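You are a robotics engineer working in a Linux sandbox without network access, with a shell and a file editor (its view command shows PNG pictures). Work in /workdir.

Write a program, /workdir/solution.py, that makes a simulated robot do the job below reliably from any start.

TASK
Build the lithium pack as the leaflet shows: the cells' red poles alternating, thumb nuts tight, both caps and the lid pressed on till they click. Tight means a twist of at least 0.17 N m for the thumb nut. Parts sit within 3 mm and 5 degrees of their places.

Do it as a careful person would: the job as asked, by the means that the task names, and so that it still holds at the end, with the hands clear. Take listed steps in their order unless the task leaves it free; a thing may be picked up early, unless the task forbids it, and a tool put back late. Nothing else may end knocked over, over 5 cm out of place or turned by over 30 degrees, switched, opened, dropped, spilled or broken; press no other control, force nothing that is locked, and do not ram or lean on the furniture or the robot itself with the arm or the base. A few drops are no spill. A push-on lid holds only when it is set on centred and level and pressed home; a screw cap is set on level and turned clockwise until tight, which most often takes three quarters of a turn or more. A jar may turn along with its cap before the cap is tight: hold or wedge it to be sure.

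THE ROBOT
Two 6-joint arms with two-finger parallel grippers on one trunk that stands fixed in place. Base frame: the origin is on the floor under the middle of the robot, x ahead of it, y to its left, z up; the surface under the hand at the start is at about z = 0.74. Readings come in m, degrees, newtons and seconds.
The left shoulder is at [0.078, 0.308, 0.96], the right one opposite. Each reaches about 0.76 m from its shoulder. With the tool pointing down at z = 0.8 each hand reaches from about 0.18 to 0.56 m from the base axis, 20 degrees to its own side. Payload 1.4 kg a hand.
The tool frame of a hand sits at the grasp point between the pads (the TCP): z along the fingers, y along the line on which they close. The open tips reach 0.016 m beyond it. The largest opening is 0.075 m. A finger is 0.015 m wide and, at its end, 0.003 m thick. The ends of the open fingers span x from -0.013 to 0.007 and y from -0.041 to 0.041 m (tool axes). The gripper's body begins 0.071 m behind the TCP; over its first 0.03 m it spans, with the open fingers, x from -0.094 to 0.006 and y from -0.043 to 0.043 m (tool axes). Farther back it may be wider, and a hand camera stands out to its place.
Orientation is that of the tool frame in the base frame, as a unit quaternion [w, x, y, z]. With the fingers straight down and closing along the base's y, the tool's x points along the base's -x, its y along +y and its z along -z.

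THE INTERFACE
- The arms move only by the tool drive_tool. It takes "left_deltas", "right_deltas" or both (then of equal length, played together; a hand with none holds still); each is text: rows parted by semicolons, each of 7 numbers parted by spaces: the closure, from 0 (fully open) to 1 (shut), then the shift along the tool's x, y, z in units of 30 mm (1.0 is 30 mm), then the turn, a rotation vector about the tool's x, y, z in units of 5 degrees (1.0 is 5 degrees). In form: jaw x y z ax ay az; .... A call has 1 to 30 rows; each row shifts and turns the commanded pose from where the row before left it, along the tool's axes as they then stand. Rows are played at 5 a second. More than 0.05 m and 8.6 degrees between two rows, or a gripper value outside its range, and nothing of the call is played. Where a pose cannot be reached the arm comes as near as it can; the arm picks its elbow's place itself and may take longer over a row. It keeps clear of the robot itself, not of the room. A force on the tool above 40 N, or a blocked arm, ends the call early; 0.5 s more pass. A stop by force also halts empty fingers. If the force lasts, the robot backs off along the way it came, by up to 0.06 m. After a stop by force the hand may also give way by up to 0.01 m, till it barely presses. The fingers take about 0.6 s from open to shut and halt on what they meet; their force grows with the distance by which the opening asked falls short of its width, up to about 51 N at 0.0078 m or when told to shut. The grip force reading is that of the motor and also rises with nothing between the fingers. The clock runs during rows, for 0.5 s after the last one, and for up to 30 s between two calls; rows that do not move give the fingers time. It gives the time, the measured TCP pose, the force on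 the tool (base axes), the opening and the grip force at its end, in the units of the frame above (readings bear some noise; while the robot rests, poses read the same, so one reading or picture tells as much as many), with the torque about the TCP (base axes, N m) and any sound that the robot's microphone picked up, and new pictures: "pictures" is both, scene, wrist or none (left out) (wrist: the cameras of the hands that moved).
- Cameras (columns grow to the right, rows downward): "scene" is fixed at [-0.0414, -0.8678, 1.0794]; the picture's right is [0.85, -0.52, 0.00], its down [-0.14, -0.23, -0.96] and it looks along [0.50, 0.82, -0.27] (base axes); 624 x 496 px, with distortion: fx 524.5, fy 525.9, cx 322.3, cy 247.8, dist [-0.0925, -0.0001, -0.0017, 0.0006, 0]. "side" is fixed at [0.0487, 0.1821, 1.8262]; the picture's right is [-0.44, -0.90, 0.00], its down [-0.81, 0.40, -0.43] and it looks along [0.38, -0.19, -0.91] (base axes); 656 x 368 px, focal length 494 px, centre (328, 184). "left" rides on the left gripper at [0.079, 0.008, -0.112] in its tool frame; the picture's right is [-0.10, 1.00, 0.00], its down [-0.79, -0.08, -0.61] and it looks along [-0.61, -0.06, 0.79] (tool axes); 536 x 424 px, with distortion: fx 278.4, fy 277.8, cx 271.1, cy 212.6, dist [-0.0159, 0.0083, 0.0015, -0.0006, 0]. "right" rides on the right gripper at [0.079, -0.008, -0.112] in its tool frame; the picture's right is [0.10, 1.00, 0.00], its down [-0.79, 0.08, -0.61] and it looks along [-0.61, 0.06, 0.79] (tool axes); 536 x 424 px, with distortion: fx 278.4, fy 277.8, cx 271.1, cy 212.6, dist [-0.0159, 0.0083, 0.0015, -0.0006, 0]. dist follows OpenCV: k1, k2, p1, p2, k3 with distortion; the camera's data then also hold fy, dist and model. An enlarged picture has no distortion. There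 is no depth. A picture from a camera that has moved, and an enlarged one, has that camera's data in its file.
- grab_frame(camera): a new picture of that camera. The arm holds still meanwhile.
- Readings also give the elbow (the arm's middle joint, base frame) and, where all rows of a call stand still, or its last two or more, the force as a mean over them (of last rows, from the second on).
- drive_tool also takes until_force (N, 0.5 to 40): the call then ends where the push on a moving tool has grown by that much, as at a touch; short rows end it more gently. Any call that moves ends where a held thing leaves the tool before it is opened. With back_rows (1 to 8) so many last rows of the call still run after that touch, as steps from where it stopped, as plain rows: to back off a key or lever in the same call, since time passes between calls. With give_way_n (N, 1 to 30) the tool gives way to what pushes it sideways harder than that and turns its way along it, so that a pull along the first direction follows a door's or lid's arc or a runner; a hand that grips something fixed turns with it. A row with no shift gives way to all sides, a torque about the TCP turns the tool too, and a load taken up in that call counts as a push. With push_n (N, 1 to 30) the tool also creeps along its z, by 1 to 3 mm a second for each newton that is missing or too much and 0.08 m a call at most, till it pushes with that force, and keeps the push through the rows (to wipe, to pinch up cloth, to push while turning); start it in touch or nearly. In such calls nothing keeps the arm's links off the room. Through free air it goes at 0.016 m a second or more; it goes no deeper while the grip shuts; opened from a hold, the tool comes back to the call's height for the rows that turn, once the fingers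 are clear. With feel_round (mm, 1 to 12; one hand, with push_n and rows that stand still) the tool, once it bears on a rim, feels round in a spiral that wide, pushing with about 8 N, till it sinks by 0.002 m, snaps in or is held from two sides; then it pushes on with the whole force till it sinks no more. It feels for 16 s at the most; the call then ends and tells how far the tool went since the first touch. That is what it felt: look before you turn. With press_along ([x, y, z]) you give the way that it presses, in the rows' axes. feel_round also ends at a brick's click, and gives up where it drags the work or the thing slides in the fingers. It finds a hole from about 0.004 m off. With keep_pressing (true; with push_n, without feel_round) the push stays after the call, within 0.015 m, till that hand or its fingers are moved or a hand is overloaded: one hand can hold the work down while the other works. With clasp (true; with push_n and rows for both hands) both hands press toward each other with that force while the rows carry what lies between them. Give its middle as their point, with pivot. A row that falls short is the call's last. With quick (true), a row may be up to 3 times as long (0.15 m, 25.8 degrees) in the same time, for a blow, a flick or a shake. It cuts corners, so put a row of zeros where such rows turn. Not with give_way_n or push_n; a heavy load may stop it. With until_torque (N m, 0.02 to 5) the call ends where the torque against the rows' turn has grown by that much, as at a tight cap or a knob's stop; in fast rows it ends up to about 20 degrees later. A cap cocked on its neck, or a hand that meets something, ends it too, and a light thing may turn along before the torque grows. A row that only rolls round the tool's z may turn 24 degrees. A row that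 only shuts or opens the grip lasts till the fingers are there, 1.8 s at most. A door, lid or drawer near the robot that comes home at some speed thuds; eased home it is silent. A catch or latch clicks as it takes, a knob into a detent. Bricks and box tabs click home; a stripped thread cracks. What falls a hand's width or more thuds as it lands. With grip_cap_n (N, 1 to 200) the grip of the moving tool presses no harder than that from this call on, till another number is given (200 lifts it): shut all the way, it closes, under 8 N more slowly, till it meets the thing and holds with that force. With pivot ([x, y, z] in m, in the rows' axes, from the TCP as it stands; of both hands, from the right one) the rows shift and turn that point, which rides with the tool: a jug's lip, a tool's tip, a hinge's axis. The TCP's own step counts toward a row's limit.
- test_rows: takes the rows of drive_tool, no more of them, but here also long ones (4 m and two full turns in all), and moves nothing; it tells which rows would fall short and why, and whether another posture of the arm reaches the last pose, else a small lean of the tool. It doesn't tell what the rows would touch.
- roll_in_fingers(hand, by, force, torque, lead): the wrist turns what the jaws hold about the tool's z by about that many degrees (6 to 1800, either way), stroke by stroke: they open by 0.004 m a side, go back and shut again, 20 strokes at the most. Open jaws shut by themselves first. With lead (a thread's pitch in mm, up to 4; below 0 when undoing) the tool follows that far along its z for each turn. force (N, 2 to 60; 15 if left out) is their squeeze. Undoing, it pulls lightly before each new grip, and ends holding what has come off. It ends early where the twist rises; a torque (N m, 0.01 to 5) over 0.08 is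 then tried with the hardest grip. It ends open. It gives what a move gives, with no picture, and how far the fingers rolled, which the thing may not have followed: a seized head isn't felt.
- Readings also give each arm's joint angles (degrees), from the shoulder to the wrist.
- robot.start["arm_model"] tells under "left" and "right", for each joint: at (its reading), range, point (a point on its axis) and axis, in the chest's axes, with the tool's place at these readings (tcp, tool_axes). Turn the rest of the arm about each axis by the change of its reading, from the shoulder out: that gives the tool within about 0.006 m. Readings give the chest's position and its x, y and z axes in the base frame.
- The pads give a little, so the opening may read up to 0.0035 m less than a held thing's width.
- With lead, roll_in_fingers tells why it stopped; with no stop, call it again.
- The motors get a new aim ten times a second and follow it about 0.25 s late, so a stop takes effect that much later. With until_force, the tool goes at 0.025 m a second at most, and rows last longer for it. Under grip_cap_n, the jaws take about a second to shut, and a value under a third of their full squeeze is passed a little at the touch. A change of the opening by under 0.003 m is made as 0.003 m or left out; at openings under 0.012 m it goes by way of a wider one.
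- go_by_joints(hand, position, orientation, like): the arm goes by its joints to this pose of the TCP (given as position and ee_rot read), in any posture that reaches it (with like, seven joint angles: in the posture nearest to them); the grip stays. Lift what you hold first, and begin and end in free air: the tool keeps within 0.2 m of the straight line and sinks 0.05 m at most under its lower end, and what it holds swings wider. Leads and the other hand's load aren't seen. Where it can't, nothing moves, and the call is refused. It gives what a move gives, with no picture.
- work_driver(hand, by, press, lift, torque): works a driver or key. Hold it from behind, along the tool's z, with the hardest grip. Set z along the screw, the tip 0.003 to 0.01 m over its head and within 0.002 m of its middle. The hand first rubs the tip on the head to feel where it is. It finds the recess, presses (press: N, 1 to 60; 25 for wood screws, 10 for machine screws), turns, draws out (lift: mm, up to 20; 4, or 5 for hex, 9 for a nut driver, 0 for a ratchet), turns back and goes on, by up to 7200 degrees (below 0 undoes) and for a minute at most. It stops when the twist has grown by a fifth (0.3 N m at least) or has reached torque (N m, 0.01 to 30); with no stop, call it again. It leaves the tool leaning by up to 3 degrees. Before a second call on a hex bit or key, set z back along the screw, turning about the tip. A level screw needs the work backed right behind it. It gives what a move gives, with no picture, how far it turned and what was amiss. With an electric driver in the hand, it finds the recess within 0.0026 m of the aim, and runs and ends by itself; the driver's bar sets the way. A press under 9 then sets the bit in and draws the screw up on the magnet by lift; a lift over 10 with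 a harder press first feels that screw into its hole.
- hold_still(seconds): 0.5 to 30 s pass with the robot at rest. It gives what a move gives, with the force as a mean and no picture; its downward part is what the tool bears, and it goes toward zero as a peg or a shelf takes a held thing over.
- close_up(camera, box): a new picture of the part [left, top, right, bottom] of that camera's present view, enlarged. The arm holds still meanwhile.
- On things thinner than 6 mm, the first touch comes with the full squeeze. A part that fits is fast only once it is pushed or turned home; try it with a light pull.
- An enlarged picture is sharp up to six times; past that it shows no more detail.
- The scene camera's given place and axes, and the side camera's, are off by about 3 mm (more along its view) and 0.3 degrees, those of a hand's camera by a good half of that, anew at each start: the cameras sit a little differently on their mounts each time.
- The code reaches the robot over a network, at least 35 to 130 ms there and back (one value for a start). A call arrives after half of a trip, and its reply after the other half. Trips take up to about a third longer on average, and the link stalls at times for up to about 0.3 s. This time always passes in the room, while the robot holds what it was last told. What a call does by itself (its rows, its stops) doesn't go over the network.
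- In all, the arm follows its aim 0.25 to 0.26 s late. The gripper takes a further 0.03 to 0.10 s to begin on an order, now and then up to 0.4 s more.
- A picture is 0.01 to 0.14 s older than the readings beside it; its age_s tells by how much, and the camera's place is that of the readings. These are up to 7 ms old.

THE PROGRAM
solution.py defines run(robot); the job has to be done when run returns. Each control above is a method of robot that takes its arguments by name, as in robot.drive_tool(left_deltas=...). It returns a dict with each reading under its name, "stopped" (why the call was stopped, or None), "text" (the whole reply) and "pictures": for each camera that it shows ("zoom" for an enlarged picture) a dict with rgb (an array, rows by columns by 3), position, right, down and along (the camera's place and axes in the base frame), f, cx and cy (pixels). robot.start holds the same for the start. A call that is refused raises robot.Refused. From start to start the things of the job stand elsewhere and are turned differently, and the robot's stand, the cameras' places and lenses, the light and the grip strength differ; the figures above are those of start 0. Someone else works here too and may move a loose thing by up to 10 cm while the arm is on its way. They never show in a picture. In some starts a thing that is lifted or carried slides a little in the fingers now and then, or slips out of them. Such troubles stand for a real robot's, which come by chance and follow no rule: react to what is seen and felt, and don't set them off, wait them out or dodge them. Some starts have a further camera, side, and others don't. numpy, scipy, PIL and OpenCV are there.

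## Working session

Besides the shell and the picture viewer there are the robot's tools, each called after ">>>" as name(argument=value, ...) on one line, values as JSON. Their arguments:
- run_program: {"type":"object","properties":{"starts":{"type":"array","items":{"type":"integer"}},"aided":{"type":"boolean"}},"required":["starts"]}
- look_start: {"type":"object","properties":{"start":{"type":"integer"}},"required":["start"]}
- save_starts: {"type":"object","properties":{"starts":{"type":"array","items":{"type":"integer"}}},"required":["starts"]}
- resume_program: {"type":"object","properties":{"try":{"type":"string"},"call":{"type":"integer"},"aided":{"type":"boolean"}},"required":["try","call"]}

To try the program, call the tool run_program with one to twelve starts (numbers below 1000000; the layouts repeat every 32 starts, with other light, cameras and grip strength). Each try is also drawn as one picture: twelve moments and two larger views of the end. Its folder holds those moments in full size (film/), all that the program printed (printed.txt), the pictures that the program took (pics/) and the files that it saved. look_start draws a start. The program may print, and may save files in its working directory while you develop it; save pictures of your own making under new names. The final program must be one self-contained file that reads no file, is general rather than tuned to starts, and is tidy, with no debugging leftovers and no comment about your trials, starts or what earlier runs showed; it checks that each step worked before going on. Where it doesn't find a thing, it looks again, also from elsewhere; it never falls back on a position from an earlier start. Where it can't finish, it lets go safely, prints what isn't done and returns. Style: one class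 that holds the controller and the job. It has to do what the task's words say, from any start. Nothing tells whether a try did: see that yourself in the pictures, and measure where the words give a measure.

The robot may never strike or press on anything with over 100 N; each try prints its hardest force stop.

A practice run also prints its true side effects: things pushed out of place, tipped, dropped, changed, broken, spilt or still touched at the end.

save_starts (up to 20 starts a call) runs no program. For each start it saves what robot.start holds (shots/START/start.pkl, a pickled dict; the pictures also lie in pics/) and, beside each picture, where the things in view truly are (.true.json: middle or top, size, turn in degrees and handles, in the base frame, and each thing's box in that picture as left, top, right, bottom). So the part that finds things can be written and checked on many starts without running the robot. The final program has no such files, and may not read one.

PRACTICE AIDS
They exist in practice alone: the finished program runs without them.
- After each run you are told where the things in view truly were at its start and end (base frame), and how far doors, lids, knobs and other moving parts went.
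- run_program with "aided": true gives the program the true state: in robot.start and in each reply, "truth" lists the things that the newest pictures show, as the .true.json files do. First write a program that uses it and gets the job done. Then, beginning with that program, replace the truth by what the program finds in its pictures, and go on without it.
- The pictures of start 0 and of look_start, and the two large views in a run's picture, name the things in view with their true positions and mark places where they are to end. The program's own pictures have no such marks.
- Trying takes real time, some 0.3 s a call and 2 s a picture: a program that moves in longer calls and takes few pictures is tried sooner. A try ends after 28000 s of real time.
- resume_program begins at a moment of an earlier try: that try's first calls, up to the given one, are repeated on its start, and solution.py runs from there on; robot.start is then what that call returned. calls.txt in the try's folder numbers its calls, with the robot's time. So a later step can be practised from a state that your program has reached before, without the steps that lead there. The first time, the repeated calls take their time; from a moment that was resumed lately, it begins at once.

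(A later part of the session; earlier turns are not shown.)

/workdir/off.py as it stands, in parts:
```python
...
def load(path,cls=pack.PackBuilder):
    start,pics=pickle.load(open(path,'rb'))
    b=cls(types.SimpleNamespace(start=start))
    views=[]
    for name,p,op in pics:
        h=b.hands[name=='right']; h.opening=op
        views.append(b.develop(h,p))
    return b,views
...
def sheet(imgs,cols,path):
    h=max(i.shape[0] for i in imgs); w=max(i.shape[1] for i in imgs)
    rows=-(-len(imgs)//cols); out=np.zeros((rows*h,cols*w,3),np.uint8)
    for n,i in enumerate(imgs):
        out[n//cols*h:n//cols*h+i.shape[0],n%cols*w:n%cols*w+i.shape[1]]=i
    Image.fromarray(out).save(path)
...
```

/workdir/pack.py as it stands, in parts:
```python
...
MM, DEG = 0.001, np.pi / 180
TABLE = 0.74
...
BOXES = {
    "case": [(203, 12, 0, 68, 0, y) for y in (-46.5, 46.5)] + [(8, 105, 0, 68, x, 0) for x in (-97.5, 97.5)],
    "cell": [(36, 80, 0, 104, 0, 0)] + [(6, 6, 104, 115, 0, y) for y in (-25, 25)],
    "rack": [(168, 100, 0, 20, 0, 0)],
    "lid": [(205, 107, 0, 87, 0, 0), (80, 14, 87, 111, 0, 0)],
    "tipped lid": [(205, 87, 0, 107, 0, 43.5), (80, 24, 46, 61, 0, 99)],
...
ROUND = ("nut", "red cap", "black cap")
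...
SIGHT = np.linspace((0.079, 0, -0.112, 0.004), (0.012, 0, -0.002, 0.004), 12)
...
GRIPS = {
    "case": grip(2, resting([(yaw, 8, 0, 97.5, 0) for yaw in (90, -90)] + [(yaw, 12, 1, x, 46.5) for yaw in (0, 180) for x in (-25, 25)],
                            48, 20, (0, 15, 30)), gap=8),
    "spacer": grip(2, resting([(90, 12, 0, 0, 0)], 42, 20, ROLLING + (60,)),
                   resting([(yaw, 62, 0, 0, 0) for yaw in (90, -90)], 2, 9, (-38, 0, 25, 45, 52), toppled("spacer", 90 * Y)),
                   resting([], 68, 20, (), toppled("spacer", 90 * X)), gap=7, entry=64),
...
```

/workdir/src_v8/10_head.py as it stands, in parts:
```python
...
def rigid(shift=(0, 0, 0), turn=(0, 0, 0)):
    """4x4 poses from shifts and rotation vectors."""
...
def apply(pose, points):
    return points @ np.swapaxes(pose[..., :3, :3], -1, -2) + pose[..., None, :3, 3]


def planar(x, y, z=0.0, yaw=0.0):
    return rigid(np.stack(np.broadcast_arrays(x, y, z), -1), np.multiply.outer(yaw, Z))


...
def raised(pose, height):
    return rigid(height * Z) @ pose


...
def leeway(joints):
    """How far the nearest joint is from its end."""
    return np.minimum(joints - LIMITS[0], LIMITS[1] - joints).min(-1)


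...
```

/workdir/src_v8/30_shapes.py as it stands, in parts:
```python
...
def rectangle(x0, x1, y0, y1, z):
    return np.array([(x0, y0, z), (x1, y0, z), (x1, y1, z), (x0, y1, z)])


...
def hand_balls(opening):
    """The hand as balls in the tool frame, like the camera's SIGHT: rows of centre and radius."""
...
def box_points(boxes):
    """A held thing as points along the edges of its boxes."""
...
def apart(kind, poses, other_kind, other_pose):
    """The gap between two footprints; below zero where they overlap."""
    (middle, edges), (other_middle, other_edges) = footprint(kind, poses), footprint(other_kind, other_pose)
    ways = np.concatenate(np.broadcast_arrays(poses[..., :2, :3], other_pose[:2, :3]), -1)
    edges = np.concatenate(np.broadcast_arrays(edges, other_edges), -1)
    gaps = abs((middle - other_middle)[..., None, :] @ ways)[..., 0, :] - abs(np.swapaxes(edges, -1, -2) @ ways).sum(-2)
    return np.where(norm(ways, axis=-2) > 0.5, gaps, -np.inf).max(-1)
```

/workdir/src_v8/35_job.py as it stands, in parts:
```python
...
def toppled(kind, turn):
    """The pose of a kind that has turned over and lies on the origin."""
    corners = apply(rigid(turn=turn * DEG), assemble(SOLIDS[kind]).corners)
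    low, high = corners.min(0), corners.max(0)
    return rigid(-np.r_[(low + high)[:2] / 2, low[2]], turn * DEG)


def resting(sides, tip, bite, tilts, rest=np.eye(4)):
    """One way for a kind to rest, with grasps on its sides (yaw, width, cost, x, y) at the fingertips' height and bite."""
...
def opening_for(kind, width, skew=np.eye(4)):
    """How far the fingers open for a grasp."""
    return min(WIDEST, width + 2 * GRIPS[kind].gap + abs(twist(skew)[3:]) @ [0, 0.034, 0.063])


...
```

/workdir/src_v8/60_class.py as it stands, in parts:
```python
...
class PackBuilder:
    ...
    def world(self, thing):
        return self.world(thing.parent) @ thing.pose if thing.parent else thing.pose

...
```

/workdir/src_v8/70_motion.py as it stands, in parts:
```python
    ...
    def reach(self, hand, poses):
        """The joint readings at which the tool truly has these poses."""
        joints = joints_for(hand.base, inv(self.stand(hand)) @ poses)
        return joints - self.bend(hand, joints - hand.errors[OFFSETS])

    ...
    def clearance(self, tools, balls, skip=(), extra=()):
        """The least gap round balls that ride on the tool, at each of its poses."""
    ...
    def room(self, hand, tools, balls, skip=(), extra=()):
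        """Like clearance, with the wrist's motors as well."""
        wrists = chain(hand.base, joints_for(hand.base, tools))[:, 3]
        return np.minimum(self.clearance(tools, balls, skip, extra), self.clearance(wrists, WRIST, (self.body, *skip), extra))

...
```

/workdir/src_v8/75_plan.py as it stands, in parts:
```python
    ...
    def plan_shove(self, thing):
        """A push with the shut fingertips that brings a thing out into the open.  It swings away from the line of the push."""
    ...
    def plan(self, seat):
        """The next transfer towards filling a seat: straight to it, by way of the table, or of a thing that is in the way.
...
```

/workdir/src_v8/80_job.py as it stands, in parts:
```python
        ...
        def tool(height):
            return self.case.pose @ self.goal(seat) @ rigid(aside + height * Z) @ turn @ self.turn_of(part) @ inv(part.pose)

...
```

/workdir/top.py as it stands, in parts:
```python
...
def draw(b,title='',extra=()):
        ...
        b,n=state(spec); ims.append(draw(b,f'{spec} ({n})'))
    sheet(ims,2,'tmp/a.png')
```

```bash
cd /workdir && cat > t112.py <<'E'
from off import *; from devrun import *
b=pickle.load(open(f'runs/042_start170/state_798.pkl','rb'))
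t=b.things[15]; w=b.world(t)
lying=toppled('nut',90*Y); g=GRIPS['nut']
for hand in b.hands:
  for name,sides,tip,bite in (('side',[(yaw,21.5,0,6,0) for yaw in (0,180)],(21.5-9)/2,9),('end',[(yaw,23.5,1,0,0) for yaw in (90,-90)],4,13)):
   for side in sides:
    for tilt in range(-60,61,10):
        gr=resting([side],tip,bite,(tilt,),lying).grasps[0][0]
        tools=w@g.turns@gr
        # the turn that matches the rest
        k=np.argmax([(w@T@inv(lying))[2,2] for T in g.turns]); tool=tools[k]
        j=b.reach(hand,np.array([tool,raised(tool,0.021)]))
        balls=hand_balls(opening_for('nut',side[1]*MM))
        r=b.room(hand,tool[None],balls,[t])[0]/MM
        if leeway(j).min()>2*DEG: print(hand.name,name,side[0],tilt,'leeway',leeway(j)/DEG,'room %.1f'%r,'sight %.1f'%(b.clearance(tool[None],SIGHT,[t])[0]/MM))
E
python3 t112.py; cat chaos.py
```

```text
left side 180 -50 leeway [5.5 3.4] room -39.0 sight 5.8
left side 180 -40 leeway [17.  14.2] room -31.3 sight 3.9
left side 180 -30 leeway [28.5 25.1] room -22.3 sight 0.8
left side 180 -20 leeway [40.1 36.2] room -10.4 sight -9.6
left side 180 -10 leeway [48.6 47.5] room -19.0 sight -17.0
left side 180 0 leeway [37.9 39.1] room -28.5 sight -25.7
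left side 180 10 leeway [27.4 28.9] room -29.0 sight -35.6
left side 180 20 leeway [17.  18.7] room -35.6 sight -44.1
left side 180 30 leeway [6.8 8.6] room -52.6 sight -55.8
left end 90 -60 leeway [31.1 28.6] room -117.2 sight -22.2
left end 90 -50 leeway [41.1 37.9] room -119.1 sight -12.2
left end 90 -40 leeway [47.7 45.7] room -103.8 sight -0.6
left end 90 -30 leeway [42.  42.1] room -97.0 sight 11.5
left end 90 -20 leeway [36.8 37.4] room -79.2 sight 13.7
left end 90 -10 leeway [32.7 33.7] room -65.5 sight 15.6
left end 90 0 leeway [29.9 31.2] room -55.9 sight 17.4
left end 90 10 leeway [28.3 28.3] room -46.4 sight 18.8
left end 90 20 leeway [20.  19.9] room -39.2 sight 17.6
left end 90 30 leeway [10.7 10.7] room -31.7 sight 15.1
left end -90 -60 leeway [34.5 31.9] room -33.6 sight 11.0
left end -90 -50 leeway [41.2 41.2] room -15.4 sight 8.7
left end -90 -40 leeway [45.4 45. ] room -6.0 sight 6.4
left end -90 -30 leeway [39.6 39.7] room -5.9 sight 2.6
left end -90 -20 leeway [34.8 35.4] room -5.5 sight -10.9
left end -90 -10 leeway [31.3 32.3] room -5.1 sight -20.4
left end -90 0 leeway [29.2 30.5] room -17.1 sight -30.9
left end -90 10 leeway [28.8 30.2] room -29.6 sight -40.2
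left end -90 20 leeway [25.8 25.9] room -33.3 sight -50.2
left end -90 30 leeway [16.5 16.6] room -54.9 sight -62.4
left end -90 40 leeway [6.2 6.3] room -80.9 sight -76.1
right side 0 -20 leeway [8.2 5.2] room -76.9 sight 8.2
right side 0 -10 leeway [25.1 22. ] room -63.2 sight 9.9
right side 0 0 leeway [38.2 34.9] room -53.7 sight 11.4
right side 0 10 leeway [49.3 45.9] room -44.1 sight 12.7
right side 0 20 leeway [59.7 56.1] room -36.9 sight 13.8
right side 0 30 leeway [52.9 52.9] room -32.3 sight 14.5
right side 0 40 leeway [43.4 43.4] room -27.2 sight 14.6
right side 0 50 leeway [33.7 33.7] room -18.3 sight 11.5
right side 0 60 leeway [24. 24.] room -16.1 sight 5.2
right end -90 -10 leeway [20.4 17.4] room -5.1 sight -20.4
right end -90 0 leeway [37.5 34.3] room -17.1 sight -30.9
right end -90 10 leeway [52.3 48.9] room -29.6 sight -40.2
right end -90 20 leeway [64.7 62.7] room -33.3 sight -50.2
right end -90 30 leeway [61.9 61.9] room -54.9 sight -62.4
right end -90 40 leeway [55. 55.] room -80.9 sight -76.1
right end -90 50 leeway [47.4 47.4] room -108.4 sight -92.1
right end -90 60 leeway [39.9 39.9] room -134.8 sight -107.5
"""practice only: lets go of carried parts at random, to exercise the recovery; nuts are only started, not tightened"""
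from devrun import *
import devrun
class GiveUp(Exception): pass
class Chaos(Dev):
    p={'spacer':0.45,'cell':0.45,'bar':0.45,'nut':0.4,'red cap':0.5,'black cap':0.5,'lid':0.8}
    dropping=False; dropped=False; barren=0
    def travel(s,hand,pose):
        s.dropping=bool(hand.held) and not s.dropped and s.luck.random()<s.p.get(hand.held.kind,0)*(1 if s.inserting else 0.3)
        try: return super().travel(hand,pose)
        finally: s.dropping=False
    def insert(s,move,seat):
        s.inserting=True
        try: return super().insert(move,seat)
        finally: s.inserting=False
    def drive(s,hand,steps,**o):
        if not s.dropping or len(steps)<3: return super().drive(hand,steps,**o)
        s.dropping=False; s.dropped=True; k=int(s.luck.integers(1,len(steps)+1)); steps=list(steps)[:k+2]
        while len(steps)>28: super().drive(hand,steps[:20]); steps=steps[20:]; k-=20
        steps+=[np.zeros(6)]*(k+3-len(steps)); jaw=1-(hand.opening+0.012)/WIDEST
        rows=";".join(" ".join(f"{v:.5f}" for v in [1 if i<k else max(jaw,0),*(st/np.repeat([30*MM,5*DEG],3))]) for i,st in enumerate(steps))
        s.note(hand,s.robot.drive_tool(**{hand.name+'_deltas':rows})); hand.adrift=True; hand.wanted=hand.joints
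        s.robot.log('DROP',hand.held.name,s.world(hand.held)[:3,3]/MM,'in case',(inv(s.case.pose)@s.world(hand.held))[:3,3]/MM)
        super().drive(hand,np.zeros((4,6)))
        raise RuntimeError('the held thing left the tool')
    def tighten(s,hand,seat):
        s.swing(hand,seat.part,s.tool_at(hand,hand.wanted),1,100,until_torque=TIGHT); s.release(hand,s.case); seat.fast=True
    def inspect(s,seat):
        super().inspect(seat)
        if seat.kind=='nut' and seat.part: seat.done=seat.fast
    def search(s,wanted):
        super().search(wanted)
        for t in wanted:
            if t.known and t.parent is None and s.table is not None and t.kind in GRIPS and len(wanted)<8 and t.pose[2,2]<0.99 or t.known and t.parent is None and t.pose[2,3]>TABLE+0.045: s.robot.log('RESTS',t.name,t.pose[:3,3]/MM,'axis',t.pose[:3,2])
    def fill(s,seat):
        if s.plan(seat) is None:
            s.barren+=1
            if s.barren>2: raise GiveUp()
        return super().fill(seat)
    def goal(s,seat):
        for o in s.seats:
            if o.kind=='cell' and o.part is None and seat.kind in SMALL: o.part=Record(pose=o.pose)
        return super().goal(seat)
    def build(s):
        s.luck=np.random.default_rng(int(os.getcwd().split('_start')[-1])+int(os.path.basename(os.getcwd())[:3])*1000); s.inserting=False
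        s.survey(); s.search(s.things); s.persist(s.bring_case); s.persist(s.make_room); failed=[]
        for seat in s.seats:
            if seat.kind in SMALL and any(f.kind in('cell','bar') and f.kind!=seat.kind and abs(f.pose[0,3]-seat.pose[0,3])<0.03 for f in failed): continue
            s.barren=0; s.dropped=False
            try: s.persist(s.fill,seat)
            except (RuntimeError,GiveUp) as e:
                s.robot.log('GIVEUP',seat.name,e); failed.append(seat); print('gave up',seat.name)
                for t in s.of_kind(seat.kind):
                    if not t.known: s.things.remove(t); break
        s.persist(s.clear_hands)
def run(robot):
    b=Chaos(Proxy(robot)); guarded(b,b.build)
```

```bash
cd /workdir && cat > mc.py <<'E'
"""random fallen poses in real layouts: is there a plan?  mc.py seed count out"""
from off import *; from devrun import *
import re
seed,count,out=int(sys.argv[1]),int(sys.argv[2]),sys.argv[3]
def snaps():
    rows=[]
    for run in sorted(glob.glob('runs/04[12]_start*')):
        seen=set()
        for l in open(run+'/log.txt'):
            m=re.match(r'\s*(\d+)\s+\S+\s+SNAP (.*at.*)',l)
            if m and m.group(2) not in seen: seen.add(m.group(2)); rows.append((run,int(m.group(1)),m.group(2)))
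    return rows
def scene(k,rows):
    rng=np.random.default_rng(k)
    kind=rng.choice(['spacer','cell','cell','cell','bar','nut','nut','red cap'])
    mine=[r for r in rows if r[2].startswith(kind)]
    run,n,name=mine[rng.integers(len(mine))]
    b=pickle.load(open(f'{run}/state_{n}.pkl','rb')); seat=[s for s in b.seats if s.name==name][0]
    parts=b.loose(kind)
    if not parts or seat.part or any(h.held for h in b.hands): return None
    part=parts[rng.integers(len(parts))]; a=b.world(part)[:2,3]; c=b.case.pose[:2,3]; edge=b.table[1,0]-0.38
    for _ in range(200):
        p=a+(c-a)*rng.uniform()+rng.normal(0,0.08 if kind in ROUND else 0.04,2)
        rests=GRIPS[kind].rests
        rest=rests[rng.integers(len(rests))]
        pose=planar(*p,TABLE,rng.uniform(-np.pi,np.pi))@rest
        if p[0]<edge+0.005: continue
        if kind in('cell','spacer') and apart(kind,pose,'body',np.eye(4))<-0.004 and apply(pose,box_points(BOXES[kind]))[:,2].max()>0.785: continue
        others=[t for t in b.others(part) if not t.parent or t.parent is b.rack]
        hit=[t for t in others if apart(kind,pose,t.kind,b.world(t))<0.0]
        if not hit: break
        if hit==[b.rack] and (abs(apply(inv(b.rack.pose),np.r_[p,TABLE][None])[0,:2])<(0.075,0.045)).all() and kind!='red cap' and kind!='nut': pose=raised(pose,0.02); break
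    else: return None
    part.parent,part.pose=None,pose
    return b,seat,part,(run,n,kind)
if __name__=='__main__':
    rows=snaps(); res=[]
    ks=[int(v) for v in sys.argv[4:]] or range(seed*10000,seed*10000+count)
    for k in ks:
        s=scene(k,rows)
        if not s: continue
        b,seat,part,tag=s; t0=time.time()
        loose=b.loose; b.loose=lambda kind=None:[part] if kind==part.kind else loose(kind)
        move=b.plan(seat); how='none'
        if move: how='way' if move.thing is not part else 'direct' if move.spot is None else 'stand' if hasattr(move,'tools') else 'relay'
        elif np.isfinite(b.plan_shove(part).cost): how='shove'
        res.append((k,tag,how,part.pose))
        print(k,tag,how,(part.pose[:3,3]*1000).round(),'up',np.round(part.pose[2,:3],1).tolist(),'%.1fs'%(time.time()-t0),flush=True)
    pickle.dump(res,open(out,'wb'))
E
(timeout 280 python3 mc.py 1 400 tmp/mc1.pkl > tmp/mc1.txt 2>&1 &) ; timeout 280 python3 mc.py 2 400 tmp/mc2.pkl > tmp/mc2.txt 2>&1; sleep 2; cat tmp/mc1.txt tmp/mc2.txt | sed -E "s/.*'([a-z ]+)'\)+ ([a-z]+) .*/\1 \2/" | sort | uniq -c; grep -h -E " (none|shove) " tmp/mc1.txt tmp/mc2.txt | sed 's/np.str_//'
```

```text
     27 bar direct
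      3 bar none
     47 bar relay
      7 bar shove
      8 bar way
     44 cell direct
     21 cell none
    139 cell relay
     31 cell shove
     31 cell stand
     17 cell way
     44 nut direct
      7 nut none
    127 nut relay
      1 nut shove
      4 nut way
     28 red cap direct
      2 red cap none
     55 red cap relay
      1 red cap way
     32 spacer direct
      9 spacer none
     24 spacer relay
      9 spacer shove
     14 spacer way
10003 ('runs/042_start164', 180, ('cell')) none [135. 343. 758.] up [1.0, 0.0, 0.0] 0.9s
10023 ('runs/042_start163', 121, ('spacer')) shove [463.  28. 784.] up [0.0, 1.0, 0.0] 2.7s
10029 ('runs/041_start133', 110, ('spacer')) none [613.  13. 740.] up [0.0, 0.0, 1.0] 2.1s
10036 ('runs/041_start133', 440, ('bar')) shove [ 388. -200.  754.] up [0.0, 0.0, -1.0] 2.1s
10047 ('runs/042_start162', 134, ('spacer')) shove [462. 224. 746.] up [-1.0, 0.0, 0.0] 2.1s
10049 ('runs/042_start161', 141, ('cell')) none [245. 287. 758.] up [-1.0, 0.0, 0.0] 1.5s
10050 ('runs/041_start154', 348, ('bar')) none [283.  49. 750.] up [0.0, 1.0, 0.0] 1.0s
10064 ('runs/042_start171', 170, ('cell')) shove [225. 130. 758.] up [-1.0, 0.0, 0.0] 1.3s
10069 ('runs/042_start170', 225, ('cell')) none [269. 201. 758.] up [-1.0, 0.0, 0.0] 2.4s
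10070 ('runs/041_start135', 147, ('spacer')) shove [456.  28. 784.] up [0.0, 1.0, 0.0] 2.6s
10082 ('runs/042_start162', 226, ('cell')) shove [310. 303. 758.] up [-1.0, 0.0, 0.0] 1.4s
10112 ('runs/041_start153', 312, ('cell')) shove [605. 171. 758.] up [1.0, 0.0, 0.0] 1.3s
10135 ('runs/041_start156', 403, ('bar')) none [192. 135. 754.] up [0.0, 0.0, -1.0] 1.3s
10144 ('runs/041_start153', 265, ('cell')) shove [564. -60. 758.] up [1.0, 0.0, 0.0] 2.2s
10152 ('runs/041_start157', 249, ('cell')) none [763. -81. 780.] up [0.0, -1.0, 0.0] 0.5s
10157 ('runs/042_start165', 337, ('cell')) shove [ 622. -157.  758.] up [-1.0, 0.0, 0.0] 2.9s
10169 ('runs/041_start156', 903, ('nut')) none [417.  26. 751.] up [-1.0, 0.0, 0.0] 0.9s
10170 ('runs/042_start164', 180, ('cell')) none [157. 338. 758.] up [-1.0, 0.0, 0.0] 0.8s
10174 ('runs/041_start157', 109, ('spacer')) none [746. 131. 784.] up [0.0, 1.0, 0.0] 0.5s
10176 ('runs/042_start171', 493, ('cell')) shove [207.  83. 780.] up [0.0, -1.0, 0.0] 3.9s
10185 ('runs/041_start133', 440, ('bar')) shove [ 332. -194.  754.] up [0.0, 0.0, -1.0] 1.1s
10191 ('runs/042_start160', 286, ('cell')) shove [446. -70. 758.] up [1.0, 0.0, 0.0] 1.8s
10208 ('runs/041_start128', 223, ('cell')) none [602. 140. 780.] up [0.0, 1.0, 0.0] 0.6s
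10228 ('runs/042_start170', 697, ('nut')) none [ 149. -183.  751.] up [-1.0, 0.0, 0.0] 0.7s
10233 ('runs/041_start157', 486, ('bar')) shove [ 498. -217.  750.] up [0.0, 1.0, 0.0] 2.1s
10243 ('runs/041_start153', 312, ('cell')) none [780. 314. 758.] up [-1.0, 0.0, 0.0] 0.4s
10244 ('runs/041_start153', 173, ('cell')) shove [637.  80. 780.] up [0.0, -1.0, 0.0] 2.9s
10250 ('runs/042_start170', 159, ('cell')) shove [274. 352. 758.] up [1.0, 0.0, 0.0] 1.7s
10253 ('runs/042_start170', 277, ('bar')) shove [275. -72. 754.] up [0.0, 0.0, -1.0] 2.2s
10254 ('runs/042_start165', 337, ('cell')) shove [424. 177. 758.] up [1.0, 0.0, 0.0] 3.4s
10257 ('runs/042_start171', 138, ('cell')) none [105.  25. 758.] up [-1.0, 0.0, 0.0] 0.6s
10261 ('runs/041_start158', 455, ('nut')) none [ 476. -121.  764.] up [-0.0, 0.0, -1.0] 0.9s
10265 ('runs/041_start152', 90, ('spacer')) none [492. 310. 804.] up [0.0, 1.0, 0.0] 0.5s
10268 ('runs/042_start170', 225, ('cell')) shove [332. 279. 758.] up [1.0, 0.0, 0.0] 1.5s
10273 ('runs/042_start171', 170, ('cell')) shove [276.  76. 758.] up [-1.0, 0.0, 0.0] 1.6s
10275 ('runs/041_start158', 893, ('red cap')) none [ 472. -131.  762.] up [-0.0, 0.0, -1.0] 0.9s
10296 ('runs/042_start162', 251, ('cell')) shove [385. 239. 758.] up [1.0, 0.0, 0.0] 1.9s
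10302 ('runs/042_start160', 286, ('cell')) none [554. 249. 758.] up [1.0, 0.0, 0.0] 0.5s
10312 ('runs/042_start171', 199, ('cell')) none [220.  82. 758.] up [1.0, 0.0, 0.0] 1.5s
10316 ('runs/042_start170', 138, ('cell')) none [313. 493. 758.] up [-1.0, 0.0, 0.0] 0.5s
10323 ('runs/041_start157', 198, ('spacer')) shove [594.  -8. 746.] up [-1.0, 0.0, 0.0] 3.1s
10326 ('runs/042_start161', 141, ('cell')) shove [493. 134. 758.] up [1.0, 0.0, 0.0] 0.5s
10333 ('runs/041_start153', 265, ('cell')) shove [478.  77. 758.] up [1.0, 0.0, 0.0] 1.9s
10335 ('runs/042_start169', 1058, ('red cap')) none [223. -71. 751.] up [-1.0, 0.0, 0.0] 0.7s
10362 ('runs/042_start162', 355, ('cell')) shove [421. 226. 758.] up [-1.0, 0.0, 0.0] 2.1s
20002 ('runs/042_start167', 171, ('cell')) shove [286. 144. 758.] up [-1.0, 0.0, 0.0] 0.8s
20028 ('runs/041_start152', 179, ('cell')) shove [600.  62. 758.] up [-1.0, 0.0, 0.0] 2.4s
20049 ('runs/041_start135', 236, ('cell')) shove [514. 107. 758.] up [-1.0, 0.0, 0.0] 2.5s
20052 ('runs/042_start168', 280, ('cell')) shove [427. 193. 758.] up [-1.0, 0.0, 0.0] 1.7s
20071 ('runs/042_start169', 258, ('cell')) shove [379. 406. 758.] up [1.0, 0.0, 0.0] 1.1s
20078 ('runs/042_start171', 170, ('cell')) none [184. 252. 758.] up [-1.0, 0.0, 0.0] 0.6s
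20079 ('runs/042_start171', 138, ('cell')) none [168.  26. 758.] up [-1.0, 0.0, 0.0] 0.5s
20089 ('runs/042_start165', 419, ('cell')) shove [433. 181. 758.] up [-1.0, 0.0, 0.0] 1.2s
20100 ('runs/041_start156', 296, ('cell')) shove [305. 382. 758.] up [-1.0, 0.0, 0.0] 1.3s
20102 ('runs/042_start170', 159, ('cell')) none [194. 154. 758.] up [-1.0, 0.0, 0.0] 1.2s
20115 ('runs/042_start168', 280, ('cell')) shove [460.   9. 758.] up [1.0, 0.0, 0.0] 1.6s
20117 ('runs/042_start163', 121, ('spacer')) none [419. 217. 784.] up [0.0, 1.0, 0.0] 2.2s
20120 ('runs/041_start153', 265, ('cell')) shove [501. -31. 780.] up [0.0, 1.0, 0.0] 4.0s
20144 ('runs/041_start159', 101, ('spacer')) shove [480. 103. 784.] up [0.0, 1.0, 0.0] 2.7s
20145 ('runs/042_start161', 115, ('cell')) shove [430. 176. 758.] up [1.0, 0.0, 0.0] 0.4s
20151 ('runs/041_start157', 389, ('cell')) none [676.  -3. 780.] up [0.0, 1.0, 0.0] 1.5s
20154 ('runs/042_start170', 277, ('bar')) shove [ 334. -199.  754.] up [0.0, 0.0, -1.0] 3.6s
20194 ('runs/042_start170', 112, ('spacer')) shove [424.  62. 740.] up [0.0, 0.0, 1.0] 1.5s
20198 ('runs/041_start152', 208, ('cell')) shove [458.  -5. 758.] up [1.0, 0.0, 0.0] 3.8s
20201 ('runs/042_start161', 561, ('nut')) none [150.  48. 751.] up [-1.0, 0.0, 0.0] 0.9s
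20204 ('runs/042_start168', 654, ('nut')) none [667. -52. 751.] up [-1.0, 0.0, 0.0] 0.5s
20208 ('runs/042_start170', 306, ('bar')) shove [ 244. -114.  754.] up [0.0, 0.0, -1.0] 3.9s
20212 ('runs/042_start169', 131, ('spacer')) shove [352.  93. 784.] up [0.0, 1.0, 0.0] 3.0s
20220 ('runs/041_start133', 284, ('cell')) shove [438. 136. 758.] up [-1.0, 0.0, 0.0] 1.5s
20222 ('runs/041_start157', 297, ('cell')) none [681. -56. 780.] up [0.0, -1.0, 0.0] 2.3s
20225 ('runs/042_start165', 187, ('spacer')) shove [544.  94. 746.] up [-1.0, 0.0, 0.0] 1.6s
20228 ('runs/041_start133', 364, ('cell')) shove [426. 124. 758.] up [1.0, 0.0, 0.0] 1.4s
20245 ('runs/041_start153', 382, ('bar')) none [ 324. -237.  754.] up [0.0, 0.0, -1.0] 0.7s
20251 ('runs/042_start165', 651, ('nut')) none [ 447. -135.  751.] up [-1.0, 0.0, 0.0] 1.0s
20256 ('runs/041_start158', 85, ('spacer')) shove [540. -52. 746.] up [-1.0, 0.0, 0.0] 2.0s
20261 ('runs/041_start153', 173, ('cell')) none [589. 310. 780.] up [0.0, -1.0, 0.0] 0.9s
20264 ('runs/042_start170', 455, ('nut')) none [ 177. -213.  764.] up [-0.0, 0.0, -1.0] 0.8s
20268 ('runs/042_start166', 119, ('spacer')) none [559. 339. 766.] up [-1.0, 0.0, 0.0] 0.8s
20280 ('runs/042_start167', 196, ('cell')) none [429.  71. 780.] up [0.0, -1.0, 0.0] 1.1s
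20281 ('runs/041_start158', 725, ('nut')) shove [ 465. -237.  751.] up [-1.0, 0.0, 0.0] 1.0s
20286 ('runs/042_start168', 343, ('cell')) none [597. 164. 780.] up [0.0, -1.0, 0.0] 0.7s
20293 ('runs/041_start135', 100, ('spacer')) none [439. 173. 784.] up [0.0, 1.0, 0.0] 2.6s
20303 ('runs/042_start161', 28, ('spacer')) none [444. 386. 804.] up [0.0, 1.0, 0.0] 1.1s
20304 ('runs/041_start157', 510, ('bar')) shove [ 541. -445.  750.] up [0.0, 1.0, 0.0] 3.0s
20305 ('runs/041_start157', 249, ('cell')) none [419. 264. 758.] up [-1.0, 0.0, 0.0] 0.7s
20306 ('runs/041_start156', 192, ('spacer')) none [484. 327. 804.] up [0.0, 1.0, 0.0] 2.5s
20316 ('runs/041_start153', 84, ('spacer')) none [490. 132. 784.] up [0.0, 1.0, 0.0] 1.0s
20318 ('runs/041_start128', 223, ('cell')) none [623. 296. 780.] up [0.0, 1.0, 0.0] 0.6s
20346 ('runs/041_start159', 171, ('cell')) shove [293. 436. 758.] up [-1.0, 0.0, 0.0] 1.6s
20350 ('runs/041_start156', 321, ('cell')) shove [352. 178. 758.] up [-1.0, 0.0, 0.0] 2.6s
```

```bash
cd /workdir && cat > mcd.py <<'E'
from mc import *
import top
rows=snaps(); ims=[]
for k in map(int,sys.argv[4:]):
    b,seat,part,tag=scene(k,rows)
    im=top.draw(b,'')
    p=part.pose@rigid(BOUNDS[part.kind].mean(0)); c=np.int32([430-p[1,3]*650,520-p[0,3]*650])
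    cv2.circle(im,tuple(map(int,c)),45 if part.kind in('cell','spacer') else 18,(255,0,255),1)
    im=cv2.copyMakeBorder(im,200,200,200,200,cv2.BORDER_CONSTANT,value=(245,245,245))[c[1]+200-130:c[1]+200+130,c[0]+200-160:c[0]+200+160].copy()
    cv2.putText(im,f'{k} {part.kind} {(p[:3,3]*1000).round()}',(3,12),0,0.42,(0,0,0),1); cv2.rectangle(im,(0,0),(319,259),(0,0,0),1); ims.append(im)
sheet(ims,6,'tmp/a.png')
E
grep -h " none " tmp/mc1.txt tmp/mc2.txt | cut -d' ' -f1 | tr '\n' ' ' > tmp/none.txt; python3 mcd.py 0 0 0 $(cat tmp/none.txt)
```

```text
(no output)
```

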